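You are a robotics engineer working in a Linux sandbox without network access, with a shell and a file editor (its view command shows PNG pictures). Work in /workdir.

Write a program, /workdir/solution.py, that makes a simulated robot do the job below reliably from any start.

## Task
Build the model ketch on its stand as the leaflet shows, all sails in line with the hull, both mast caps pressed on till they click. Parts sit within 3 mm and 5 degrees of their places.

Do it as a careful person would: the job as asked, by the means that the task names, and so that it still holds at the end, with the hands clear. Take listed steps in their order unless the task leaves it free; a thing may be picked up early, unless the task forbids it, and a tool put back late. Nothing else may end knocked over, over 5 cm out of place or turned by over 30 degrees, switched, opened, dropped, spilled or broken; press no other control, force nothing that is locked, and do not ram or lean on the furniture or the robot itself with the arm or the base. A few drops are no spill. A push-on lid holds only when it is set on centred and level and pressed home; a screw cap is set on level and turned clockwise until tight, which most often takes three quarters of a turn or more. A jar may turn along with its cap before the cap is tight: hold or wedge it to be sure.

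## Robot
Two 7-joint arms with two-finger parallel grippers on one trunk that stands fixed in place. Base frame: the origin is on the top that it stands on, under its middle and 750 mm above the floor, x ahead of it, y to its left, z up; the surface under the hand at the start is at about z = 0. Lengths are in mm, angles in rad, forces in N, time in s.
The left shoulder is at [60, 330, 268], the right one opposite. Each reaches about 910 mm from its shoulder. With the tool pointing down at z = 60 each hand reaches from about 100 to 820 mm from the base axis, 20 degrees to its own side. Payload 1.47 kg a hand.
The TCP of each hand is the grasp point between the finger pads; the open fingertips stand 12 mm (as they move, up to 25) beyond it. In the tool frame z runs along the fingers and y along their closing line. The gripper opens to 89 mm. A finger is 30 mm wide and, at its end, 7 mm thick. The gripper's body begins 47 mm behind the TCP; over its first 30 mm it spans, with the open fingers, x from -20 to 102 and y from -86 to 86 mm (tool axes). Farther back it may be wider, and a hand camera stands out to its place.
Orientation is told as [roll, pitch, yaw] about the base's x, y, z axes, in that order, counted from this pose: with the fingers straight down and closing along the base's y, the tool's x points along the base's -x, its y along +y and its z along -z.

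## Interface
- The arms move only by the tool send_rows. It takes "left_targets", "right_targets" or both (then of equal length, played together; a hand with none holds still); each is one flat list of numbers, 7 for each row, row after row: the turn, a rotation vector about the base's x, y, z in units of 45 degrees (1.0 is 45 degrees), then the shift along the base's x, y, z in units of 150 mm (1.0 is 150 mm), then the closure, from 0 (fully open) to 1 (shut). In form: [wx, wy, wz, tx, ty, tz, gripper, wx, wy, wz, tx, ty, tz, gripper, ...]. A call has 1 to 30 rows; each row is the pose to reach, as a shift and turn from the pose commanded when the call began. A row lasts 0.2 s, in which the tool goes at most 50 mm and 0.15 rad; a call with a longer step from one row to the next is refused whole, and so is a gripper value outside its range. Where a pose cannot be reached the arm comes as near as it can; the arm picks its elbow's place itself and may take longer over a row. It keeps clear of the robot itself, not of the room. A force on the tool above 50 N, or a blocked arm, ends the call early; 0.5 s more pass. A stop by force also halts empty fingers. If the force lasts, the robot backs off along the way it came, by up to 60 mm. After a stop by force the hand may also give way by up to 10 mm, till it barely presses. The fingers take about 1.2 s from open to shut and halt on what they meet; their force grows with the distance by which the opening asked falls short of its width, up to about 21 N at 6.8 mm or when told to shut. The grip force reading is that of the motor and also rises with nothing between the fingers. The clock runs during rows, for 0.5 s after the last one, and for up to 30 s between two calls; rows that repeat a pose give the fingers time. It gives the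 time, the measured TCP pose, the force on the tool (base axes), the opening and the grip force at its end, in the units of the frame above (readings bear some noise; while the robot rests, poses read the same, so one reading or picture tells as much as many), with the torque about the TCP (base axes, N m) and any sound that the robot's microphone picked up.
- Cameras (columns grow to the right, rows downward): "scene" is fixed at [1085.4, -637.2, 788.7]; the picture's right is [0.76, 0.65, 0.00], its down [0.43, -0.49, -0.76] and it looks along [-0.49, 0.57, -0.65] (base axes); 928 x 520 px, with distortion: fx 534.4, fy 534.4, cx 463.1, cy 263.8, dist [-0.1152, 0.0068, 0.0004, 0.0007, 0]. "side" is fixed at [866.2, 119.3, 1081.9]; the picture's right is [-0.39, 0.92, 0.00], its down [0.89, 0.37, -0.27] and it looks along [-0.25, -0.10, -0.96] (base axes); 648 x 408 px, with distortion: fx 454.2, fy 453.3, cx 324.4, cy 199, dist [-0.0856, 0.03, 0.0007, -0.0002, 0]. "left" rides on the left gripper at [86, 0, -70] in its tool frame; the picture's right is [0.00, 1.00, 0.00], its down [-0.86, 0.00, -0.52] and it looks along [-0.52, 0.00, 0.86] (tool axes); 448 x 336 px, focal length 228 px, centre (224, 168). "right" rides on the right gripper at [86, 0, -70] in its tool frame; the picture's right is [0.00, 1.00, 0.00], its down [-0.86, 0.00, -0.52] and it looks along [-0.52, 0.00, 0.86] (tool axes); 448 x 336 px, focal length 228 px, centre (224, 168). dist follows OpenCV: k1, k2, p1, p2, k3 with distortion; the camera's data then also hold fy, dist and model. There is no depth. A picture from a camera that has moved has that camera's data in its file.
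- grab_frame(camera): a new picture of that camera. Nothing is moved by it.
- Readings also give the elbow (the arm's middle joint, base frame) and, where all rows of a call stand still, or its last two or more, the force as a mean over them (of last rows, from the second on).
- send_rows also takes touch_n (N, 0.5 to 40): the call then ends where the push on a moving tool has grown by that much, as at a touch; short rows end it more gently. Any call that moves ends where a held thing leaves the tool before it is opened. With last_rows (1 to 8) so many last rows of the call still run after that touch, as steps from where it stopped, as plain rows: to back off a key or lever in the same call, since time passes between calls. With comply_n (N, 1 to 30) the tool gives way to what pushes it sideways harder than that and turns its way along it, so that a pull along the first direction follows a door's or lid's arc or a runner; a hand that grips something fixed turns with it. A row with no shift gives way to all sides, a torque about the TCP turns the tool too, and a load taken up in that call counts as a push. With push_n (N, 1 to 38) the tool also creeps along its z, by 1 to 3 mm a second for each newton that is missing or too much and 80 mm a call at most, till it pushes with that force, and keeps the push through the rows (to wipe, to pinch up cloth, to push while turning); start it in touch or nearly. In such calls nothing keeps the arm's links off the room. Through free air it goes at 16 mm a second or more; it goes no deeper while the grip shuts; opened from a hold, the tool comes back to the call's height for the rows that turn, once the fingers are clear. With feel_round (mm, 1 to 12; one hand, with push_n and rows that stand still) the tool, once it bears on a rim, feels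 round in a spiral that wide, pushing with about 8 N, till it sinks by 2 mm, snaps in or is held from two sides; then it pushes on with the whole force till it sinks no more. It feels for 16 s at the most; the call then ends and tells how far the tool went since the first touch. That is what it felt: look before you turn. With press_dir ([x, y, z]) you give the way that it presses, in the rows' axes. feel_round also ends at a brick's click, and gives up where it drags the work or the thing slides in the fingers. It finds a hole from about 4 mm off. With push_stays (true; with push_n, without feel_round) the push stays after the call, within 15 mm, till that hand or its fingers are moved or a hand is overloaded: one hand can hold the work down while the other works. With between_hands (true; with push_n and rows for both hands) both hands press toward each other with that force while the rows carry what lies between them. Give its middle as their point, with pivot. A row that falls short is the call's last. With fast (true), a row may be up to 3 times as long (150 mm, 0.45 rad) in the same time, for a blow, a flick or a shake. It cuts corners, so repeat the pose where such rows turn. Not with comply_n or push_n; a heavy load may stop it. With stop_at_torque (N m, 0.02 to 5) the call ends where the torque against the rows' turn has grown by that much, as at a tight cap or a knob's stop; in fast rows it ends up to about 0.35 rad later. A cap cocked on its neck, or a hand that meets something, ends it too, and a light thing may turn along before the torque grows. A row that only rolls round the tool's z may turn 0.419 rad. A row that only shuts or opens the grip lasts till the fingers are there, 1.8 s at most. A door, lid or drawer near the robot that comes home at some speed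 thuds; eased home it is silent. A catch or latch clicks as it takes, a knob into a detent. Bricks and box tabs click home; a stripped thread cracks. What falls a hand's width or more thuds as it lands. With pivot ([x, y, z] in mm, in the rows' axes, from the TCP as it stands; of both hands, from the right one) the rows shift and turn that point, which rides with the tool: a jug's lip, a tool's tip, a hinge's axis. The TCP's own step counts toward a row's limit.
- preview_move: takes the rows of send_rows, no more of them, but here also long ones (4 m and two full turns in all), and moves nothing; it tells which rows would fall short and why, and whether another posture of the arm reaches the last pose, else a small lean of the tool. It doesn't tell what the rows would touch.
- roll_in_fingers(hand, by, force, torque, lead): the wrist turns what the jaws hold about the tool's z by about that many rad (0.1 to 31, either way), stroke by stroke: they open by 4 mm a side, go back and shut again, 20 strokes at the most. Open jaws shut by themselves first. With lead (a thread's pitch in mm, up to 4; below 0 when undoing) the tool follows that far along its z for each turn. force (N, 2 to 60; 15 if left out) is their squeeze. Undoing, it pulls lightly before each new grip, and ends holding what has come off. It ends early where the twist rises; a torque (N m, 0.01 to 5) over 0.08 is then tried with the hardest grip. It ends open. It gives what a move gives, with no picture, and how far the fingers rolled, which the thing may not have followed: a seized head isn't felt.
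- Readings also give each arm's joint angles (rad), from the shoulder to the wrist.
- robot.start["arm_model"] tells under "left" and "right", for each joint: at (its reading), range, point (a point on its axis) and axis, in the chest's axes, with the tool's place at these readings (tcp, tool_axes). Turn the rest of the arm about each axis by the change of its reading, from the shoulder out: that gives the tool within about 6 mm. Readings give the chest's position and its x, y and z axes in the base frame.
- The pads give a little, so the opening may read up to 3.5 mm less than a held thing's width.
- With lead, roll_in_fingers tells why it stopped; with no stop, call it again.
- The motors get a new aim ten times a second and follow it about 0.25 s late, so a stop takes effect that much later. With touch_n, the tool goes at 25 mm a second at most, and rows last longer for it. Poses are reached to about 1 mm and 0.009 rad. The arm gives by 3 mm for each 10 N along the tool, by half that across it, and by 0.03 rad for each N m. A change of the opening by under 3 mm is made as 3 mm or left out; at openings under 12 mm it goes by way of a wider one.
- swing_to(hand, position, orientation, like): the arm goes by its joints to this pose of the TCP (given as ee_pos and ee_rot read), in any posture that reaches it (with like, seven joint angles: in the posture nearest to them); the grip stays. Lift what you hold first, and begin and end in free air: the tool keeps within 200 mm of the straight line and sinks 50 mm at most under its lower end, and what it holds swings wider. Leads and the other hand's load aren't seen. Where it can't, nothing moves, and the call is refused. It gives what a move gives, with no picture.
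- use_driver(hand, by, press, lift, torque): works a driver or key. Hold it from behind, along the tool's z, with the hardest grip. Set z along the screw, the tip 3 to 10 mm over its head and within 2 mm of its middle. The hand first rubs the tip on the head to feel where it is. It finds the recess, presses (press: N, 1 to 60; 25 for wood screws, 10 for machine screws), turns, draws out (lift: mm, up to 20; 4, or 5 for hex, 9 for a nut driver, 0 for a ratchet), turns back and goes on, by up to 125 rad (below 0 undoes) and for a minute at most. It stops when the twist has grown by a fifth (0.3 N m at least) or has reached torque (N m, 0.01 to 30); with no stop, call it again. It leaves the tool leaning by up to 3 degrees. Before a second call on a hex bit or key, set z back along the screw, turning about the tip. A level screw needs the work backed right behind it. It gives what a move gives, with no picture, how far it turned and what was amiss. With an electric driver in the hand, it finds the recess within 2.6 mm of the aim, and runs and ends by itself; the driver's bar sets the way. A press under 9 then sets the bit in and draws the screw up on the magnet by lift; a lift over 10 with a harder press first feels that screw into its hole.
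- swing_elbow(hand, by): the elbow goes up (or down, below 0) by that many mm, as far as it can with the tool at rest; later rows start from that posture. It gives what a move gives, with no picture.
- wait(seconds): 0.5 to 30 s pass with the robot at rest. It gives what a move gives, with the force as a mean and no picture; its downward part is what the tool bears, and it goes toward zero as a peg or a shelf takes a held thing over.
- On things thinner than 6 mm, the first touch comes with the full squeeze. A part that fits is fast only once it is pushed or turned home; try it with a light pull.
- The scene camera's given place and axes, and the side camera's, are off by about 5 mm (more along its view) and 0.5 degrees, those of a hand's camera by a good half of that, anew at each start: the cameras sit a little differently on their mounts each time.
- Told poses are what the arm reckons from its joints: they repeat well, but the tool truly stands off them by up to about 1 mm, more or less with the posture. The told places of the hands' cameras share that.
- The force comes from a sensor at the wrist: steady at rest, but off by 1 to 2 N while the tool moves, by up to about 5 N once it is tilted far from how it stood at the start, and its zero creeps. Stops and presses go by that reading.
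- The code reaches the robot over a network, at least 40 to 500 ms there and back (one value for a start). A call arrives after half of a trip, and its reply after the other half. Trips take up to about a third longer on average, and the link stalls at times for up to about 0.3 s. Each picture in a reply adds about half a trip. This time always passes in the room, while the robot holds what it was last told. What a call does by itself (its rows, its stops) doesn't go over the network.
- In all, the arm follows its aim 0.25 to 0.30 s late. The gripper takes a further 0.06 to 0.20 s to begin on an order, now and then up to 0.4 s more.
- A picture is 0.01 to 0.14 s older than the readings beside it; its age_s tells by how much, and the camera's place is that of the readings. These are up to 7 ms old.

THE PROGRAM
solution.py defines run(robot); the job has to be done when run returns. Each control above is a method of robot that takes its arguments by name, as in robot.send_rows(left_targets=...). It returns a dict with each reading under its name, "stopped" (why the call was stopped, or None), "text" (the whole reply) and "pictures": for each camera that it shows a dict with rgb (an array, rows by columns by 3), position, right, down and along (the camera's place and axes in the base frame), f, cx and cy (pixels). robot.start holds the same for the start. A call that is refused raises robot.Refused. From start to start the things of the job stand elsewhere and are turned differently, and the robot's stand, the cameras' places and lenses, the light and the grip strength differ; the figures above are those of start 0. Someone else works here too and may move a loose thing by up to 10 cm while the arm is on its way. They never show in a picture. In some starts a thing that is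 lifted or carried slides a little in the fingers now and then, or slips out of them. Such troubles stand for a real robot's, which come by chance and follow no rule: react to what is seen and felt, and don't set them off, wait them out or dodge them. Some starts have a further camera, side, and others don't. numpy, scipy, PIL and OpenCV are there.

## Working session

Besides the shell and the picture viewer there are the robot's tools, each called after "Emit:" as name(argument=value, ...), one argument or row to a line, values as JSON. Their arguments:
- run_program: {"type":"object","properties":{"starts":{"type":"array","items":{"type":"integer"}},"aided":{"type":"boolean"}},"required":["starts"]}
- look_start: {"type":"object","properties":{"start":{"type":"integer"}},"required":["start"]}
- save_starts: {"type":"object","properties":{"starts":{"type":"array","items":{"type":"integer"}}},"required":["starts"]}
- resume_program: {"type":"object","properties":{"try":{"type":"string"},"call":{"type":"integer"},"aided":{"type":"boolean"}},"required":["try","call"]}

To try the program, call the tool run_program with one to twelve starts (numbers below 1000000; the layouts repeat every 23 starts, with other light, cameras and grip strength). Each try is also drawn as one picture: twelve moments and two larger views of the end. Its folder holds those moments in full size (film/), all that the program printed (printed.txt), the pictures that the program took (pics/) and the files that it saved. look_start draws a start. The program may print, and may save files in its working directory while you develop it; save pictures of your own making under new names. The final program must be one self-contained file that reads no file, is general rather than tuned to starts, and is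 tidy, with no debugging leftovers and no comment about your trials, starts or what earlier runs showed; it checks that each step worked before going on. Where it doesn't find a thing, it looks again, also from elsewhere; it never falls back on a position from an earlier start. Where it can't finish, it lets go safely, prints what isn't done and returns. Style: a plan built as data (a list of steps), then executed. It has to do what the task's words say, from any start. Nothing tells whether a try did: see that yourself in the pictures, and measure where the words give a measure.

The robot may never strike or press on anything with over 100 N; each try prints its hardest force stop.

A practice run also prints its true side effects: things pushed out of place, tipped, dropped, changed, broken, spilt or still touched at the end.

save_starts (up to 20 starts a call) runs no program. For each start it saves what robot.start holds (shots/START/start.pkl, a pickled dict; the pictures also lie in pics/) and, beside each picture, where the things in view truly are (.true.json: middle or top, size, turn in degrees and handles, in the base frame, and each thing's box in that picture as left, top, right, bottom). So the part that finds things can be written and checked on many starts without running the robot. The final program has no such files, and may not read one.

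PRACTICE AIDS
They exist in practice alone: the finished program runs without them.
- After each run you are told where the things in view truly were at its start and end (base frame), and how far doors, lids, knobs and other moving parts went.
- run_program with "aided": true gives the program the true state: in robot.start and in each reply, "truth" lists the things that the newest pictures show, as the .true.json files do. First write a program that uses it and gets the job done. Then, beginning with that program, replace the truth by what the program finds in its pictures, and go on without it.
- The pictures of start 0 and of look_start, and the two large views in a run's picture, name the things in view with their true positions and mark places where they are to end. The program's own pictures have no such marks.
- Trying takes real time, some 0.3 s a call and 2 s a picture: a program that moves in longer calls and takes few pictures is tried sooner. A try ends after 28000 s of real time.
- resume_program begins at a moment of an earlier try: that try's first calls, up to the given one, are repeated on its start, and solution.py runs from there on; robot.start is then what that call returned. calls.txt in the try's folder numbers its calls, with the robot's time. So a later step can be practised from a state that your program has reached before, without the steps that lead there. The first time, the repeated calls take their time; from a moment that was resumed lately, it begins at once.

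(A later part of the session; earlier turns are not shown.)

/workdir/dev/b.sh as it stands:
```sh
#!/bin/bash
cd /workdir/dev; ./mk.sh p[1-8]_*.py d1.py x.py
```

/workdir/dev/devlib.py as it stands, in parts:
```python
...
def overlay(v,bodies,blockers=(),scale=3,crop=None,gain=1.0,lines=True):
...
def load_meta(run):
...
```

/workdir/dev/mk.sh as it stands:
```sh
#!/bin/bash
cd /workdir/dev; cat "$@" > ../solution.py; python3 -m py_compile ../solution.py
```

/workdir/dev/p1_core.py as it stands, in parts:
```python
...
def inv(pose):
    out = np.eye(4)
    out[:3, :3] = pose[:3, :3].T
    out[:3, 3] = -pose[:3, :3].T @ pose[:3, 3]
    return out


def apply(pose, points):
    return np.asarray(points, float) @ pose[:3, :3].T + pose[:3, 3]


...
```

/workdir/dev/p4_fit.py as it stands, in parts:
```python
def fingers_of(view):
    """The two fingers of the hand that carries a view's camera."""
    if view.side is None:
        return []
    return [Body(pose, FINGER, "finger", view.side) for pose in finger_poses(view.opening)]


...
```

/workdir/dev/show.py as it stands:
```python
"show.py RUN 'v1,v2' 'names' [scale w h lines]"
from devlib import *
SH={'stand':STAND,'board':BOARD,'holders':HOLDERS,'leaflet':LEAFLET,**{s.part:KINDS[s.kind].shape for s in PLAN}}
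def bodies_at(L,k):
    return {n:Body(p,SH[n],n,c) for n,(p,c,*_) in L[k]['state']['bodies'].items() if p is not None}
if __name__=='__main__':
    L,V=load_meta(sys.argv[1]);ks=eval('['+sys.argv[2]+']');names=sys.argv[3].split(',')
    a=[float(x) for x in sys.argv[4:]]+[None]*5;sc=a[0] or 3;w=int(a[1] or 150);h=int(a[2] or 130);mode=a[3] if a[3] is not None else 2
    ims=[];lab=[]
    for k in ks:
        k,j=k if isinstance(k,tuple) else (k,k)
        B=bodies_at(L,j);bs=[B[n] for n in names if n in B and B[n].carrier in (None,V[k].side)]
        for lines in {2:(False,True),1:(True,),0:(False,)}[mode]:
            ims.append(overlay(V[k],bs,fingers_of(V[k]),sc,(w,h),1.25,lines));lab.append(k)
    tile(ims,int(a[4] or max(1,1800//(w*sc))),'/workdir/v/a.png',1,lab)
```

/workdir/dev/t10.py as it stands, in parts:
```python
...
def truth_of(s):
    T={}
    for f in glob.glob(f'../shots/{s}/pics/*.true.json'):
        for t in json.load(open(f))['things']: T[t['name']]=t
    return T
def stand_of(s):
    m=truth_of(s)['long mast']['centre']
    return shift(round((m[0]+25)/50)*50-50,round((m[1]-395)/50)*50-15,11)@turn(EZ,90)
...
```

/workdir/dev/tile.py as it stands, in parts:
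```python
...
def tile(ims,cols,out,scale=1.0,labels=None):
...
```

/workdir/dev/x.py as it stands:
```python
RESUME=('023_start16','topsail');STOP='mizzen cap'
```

View /workdir/v/a.png

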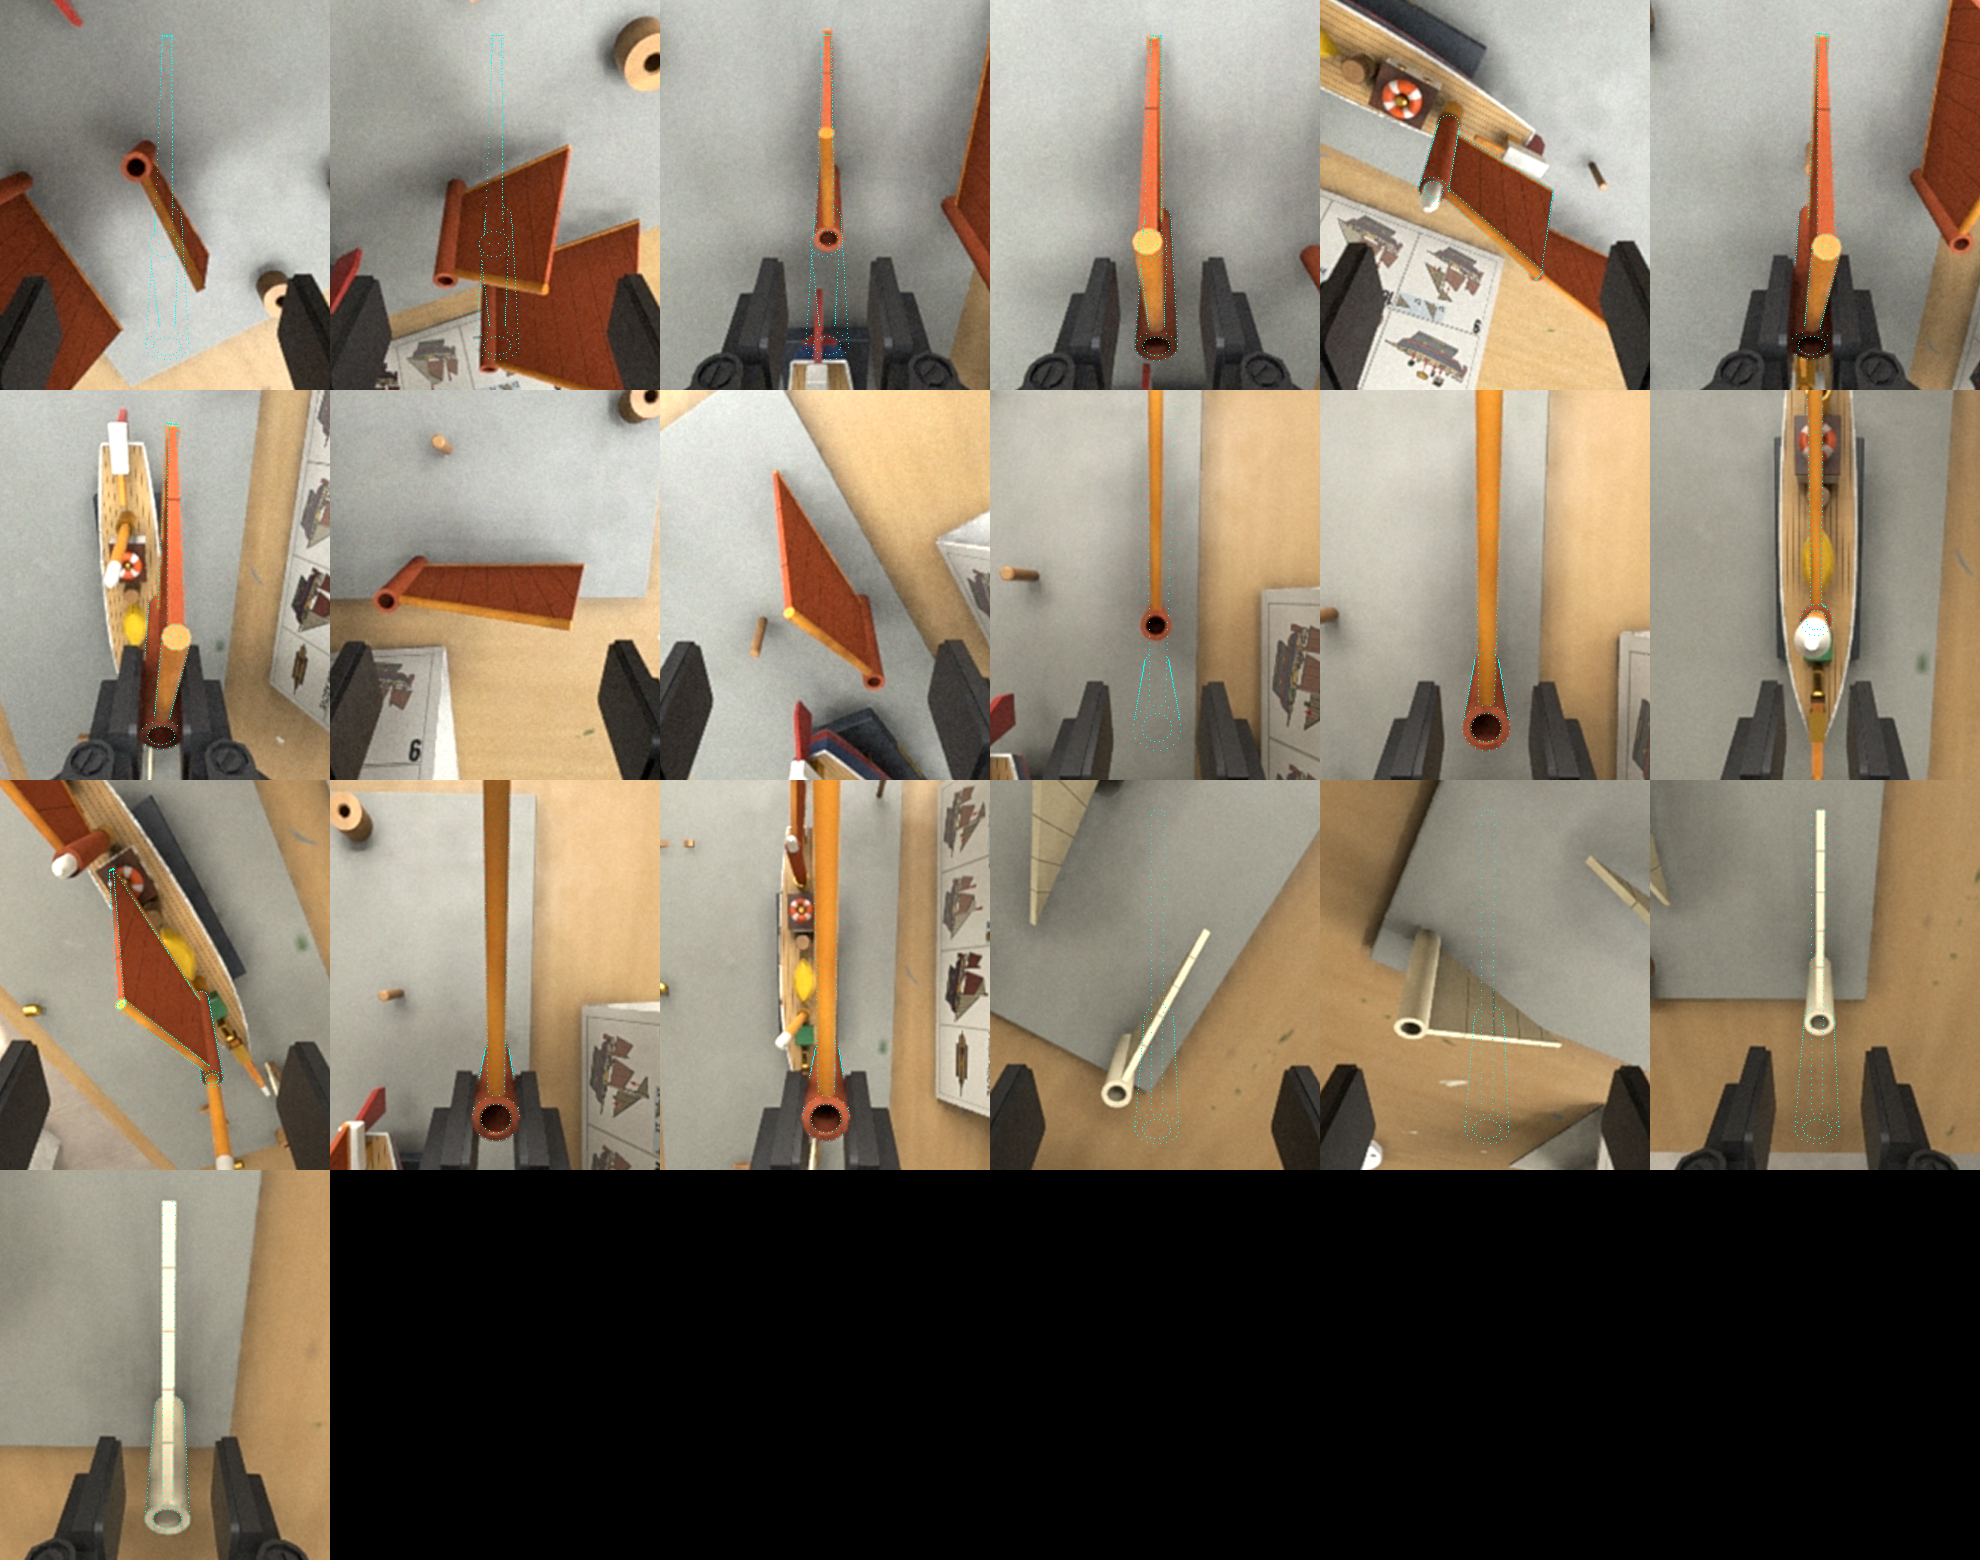

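```bash
cd /workdir/dev; rm ../v/a.png; python - <<'EOF'
from show import *
L,V=load_meta('024')
ims=[];lab=[]
for k,n in ((10,'foresail'),(11,'foresail'),(12,'foresail'),(14,'foresail'),(22,'main cap'),(23,'main cap'),(25,'main cap'),(26,'main cap')):
    B=bodies_at(L,k);ims.append(overlay(V[k],[B[n]],fingers_of(V[k]),1 if n=='foresail' else 4,None if n=='foresail' else (112,84),1.3));lab.append(k)
tile(ims,4,'../v/a.png',.8,lab)
for k in range(9,16): t=L[k]['truth']['foresail'];print(k,t['centre'],t['yaw'],t['tilt'],L[k]['tool'][:3,3],apply(inv(L[k]['tool']),t['centre']))
for k in range(21,27): t=L[k]['truth']['mast cap'];print(k,t['centre'],t['yaw'],t['tilt'],L[k]['tool'][:3,3],apply(inv(L[k]['tool']),t['centre']))
EOF
```

```text
9 [490.0, 239.0, 84.0] 90.0 3 [489.64 205.76 120.82] [-34.68  -0.23  35.46]
10 [490.0, 239.0, 120.0] 90.0 2 [489.54 205.36 156.52] [-34.9   -0.51  35.31]
11 [478.0, 73.0, 201.0] 91.0 2 [478.14  38.76 236.62] [-34.91  -0.84  34.95]
12 [499.0, 73.0, 190.0] 91.0 1 [498.44  39.16 225.72] [-34.5   -0.91  35.07]
13 [499.0, 85.0, 196.0] 90.0 16 [499.34  41.66 219.92] [-34.62   0.01  35.38]
14 [499.0, 101.0, 204.0] 89.0 32 [498.84  52.56 215.22] [-34.87   0.01  35.44]
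15 [498.0, 96.0, 190.0] 90.0 33 [495.74  19.86 259.12] [-28.6   -2.55  98.76]
21 [626.0, 399.0, 7.0] -86.0 90 [623.74 399.26  32.02] [11.56 -0.89 22.28]
22 [626.0, 399.0, 27.0] -86.0 90 [623.64 399.26  51.72] [11.54 -0.87 21.97]
23 [472.0, 2.0, 313.0] -141.0 7 [491.24  21.36 312.12] [11.73  0.17 24.66]
24 [500.0, -17.0, 305.0] -141.0 4 [518.84   2.96 305.42] [12.18 -0.67 24.59]
25 [500.0, -17.0, 296.0] -141.0 4 [518.94   3.06 297.22] [11.53 -0.69 25.08]
26 [501.0, -16.0, 281.0] -141.0 4 [519.34   3.56 281.42] [11.76 -0.5  24.09]
```

View /workdir/v/a.png

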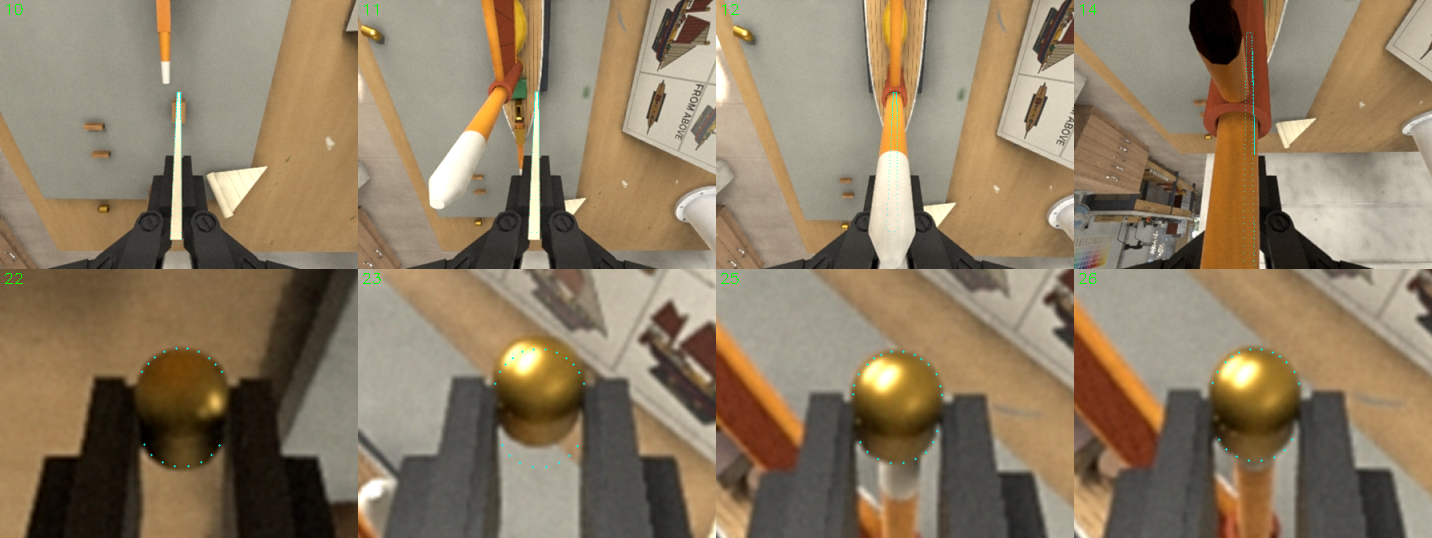

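```bash
cd /workdir/dev
python - <<'EOF'
from t10 import *
for s in range(23):
    if s==13: continue
    T=truth_of(s);P=inv(stand_of(s))
    print(s,stand_of(s)[:2,3],' '.join('%s(%d,%d)'%(n.split()[-1][:3] if 'hull' not in n else n[:3],*apply(P,T[n]['centre'])[:2]) for n in ('red lower hull','blue upper hull','deck cabin','lifebuoy','water cask','dinghy','fore hatch','mast cap') if n in T))
print(set(n for s in range(23) if s!=13 for n in truth_of(s)))
EOF
echo "RESUME=None;STOP='red hull'" > x.py; ./b.sh
```

```text
0 [500. -65.] red(-214,-175) blu(227,-206) cab(-425,-90) lif(6,-146) cas(-135,-95) din(222,-42) hat(-184,-81) cap(22,-208)
1 [550. -65.] red(-214,-175) blu(245,-175) cab(-246,-68) lif(-37,-157) cas(-136,-106) din(-11,-230) hat(190,-50) cap(201,-116)
2 [ 500. -165.] red(-214,-175) blu(261,-213) cab(-279,-47) lif(-185,-58) cas(183,-99) din(143,-51) hat(96,-128) cap(434,-98)
3 [ 550. -165.] red(-214,-175) blu(362,-210) cab(-204,-54) lif(-36,-172) cas(101,-206) din(29,-211) hat(11,-125) cap(216,-139)
4 [ 450. -115.] red(-214,-175) blu(245,-175) cab(-328,-50) lif(-163,-233) cas(35,-110) din(-174,-60) hat(50,-212) cap(-156,-116)
5 [ 650. -115.] red(-215,-175) blu(234,-173) cab(-456,-56) lif(38,-206) cas(155,-22) din(-182,-64) hat(103,-85) cap(218,-19)
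6 [ 450. -115.] red(-214,-175) blu(179,-209) cab(-397,12) lif(-147,-31) cas(-156,-244) din(-40,-234) hat(-5,-88) cap(65,-121)
7 [500. -65.] red(-368,-199) blu(245,-175) cab(-442,-87) lif(-106,-217) cas(-2,-205) din(230,-58) hat(342,-40) cap(-10,-172)
8 [ 450. -115.] red(-214,-175) blu(192,-233) cab(-190,-77) lif(-31,-194) cas(-128,-34) din(235,-146) hat(178,-24) cap(-93,-90)
9 [ 550. -115.] red(-212,-180) blu(246,-176) cab(-205,16) lif(-137,-36) cas(0,-219) din(173,-28) hat(-183,-26) cap(22,-157)
10 [600. -65.] red(-215,-175) blu(340,-208) cab(-220,-38) lif(-35,-153) cas(143,-78) din(-150,-21) hat(0,-94) cap(293,-53)
11 [ 550. -165.] red(-214,-175) blu(245,-175) cab(-192,-63) lif(104,-234) cas(82,-117) din(6,-233) hat(237,-88) cap(22,-145)
12 [500. -65.] red(-214,-175) blu(245,-175) cab(-372,42) lif(23,-186) cas(38,-71) din(-1,-230) hat(-57,-70) cap(216,-68)
14 [ 450. -115.] red(-214,-175) blu(299,-176) cab(-220,-45) lif(-152,-52) cas(-66,-102) din(6,-77) hat(342,-21) cap(78,-73)
15 [ 550. -165.] red(-214,-175) blu(257,-220) cab(-239,-100) lif(-71,-80) cas(59,-150) din(-138,-34) hat(-180,-230) cap(68,-234)
16 [500. -65.] red(-214,-175) blu(252,-207) cab(-424,-16) lif(-126,-112) cas(176,-49) din(138,-110) hat(5,-157) cap(464,-126)
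17 [ 450. -115.] red(-214,-175) blu(345,-164) cab(-448,-6) lif(-20,-214) cas(108,-144) din(-171,-40) hat(34,-184) cap(152,-230)
18 [ 550. -115.] red(-214,-175) blu(245,-175) cab(-238,-76) lif(-167,-53) cas(141,-90) din(17,-201) hat(32,-91) cap(139,-35)
19 [550. -65.] red(-214,-175) blu(282,-219) cab(-419,-172) lif(132,-46) cas(13,-169) din(-188,-64) hat(54,-161) cap(308,-70)
20 [500. -65.] red(-214,-175) blu(326,-206) cab(-213,-84) lif(43,-189) cas(-154,-52) din(-8,-210) hat(197,-55) cap(84,-234)
21 [ 550. -115.] red(-214,-175) blu(185,-184) cab(-214,-54) lif(-11,-176) cas(197,-123) din(-141,-20) hat(200,-53) cap(378,-187)
22 [500. -65.] red(-214,-175) blu(245,-175) cab(-424,-127) lif(-136,-23) cas(229,-40) din(1,-219) hat(309,-61) cap(196,-76)
{'water cask', 'deck cabin', 'red lower hull', 'rudder', 'lifebuoy', 'fore hatch', 'topsail', 'foresail', 'short mast', 'small sail', 'mast cap', 'long mast', 'large sail', 'bowsprit', 'dinghy', 'blue upper hull'}
```

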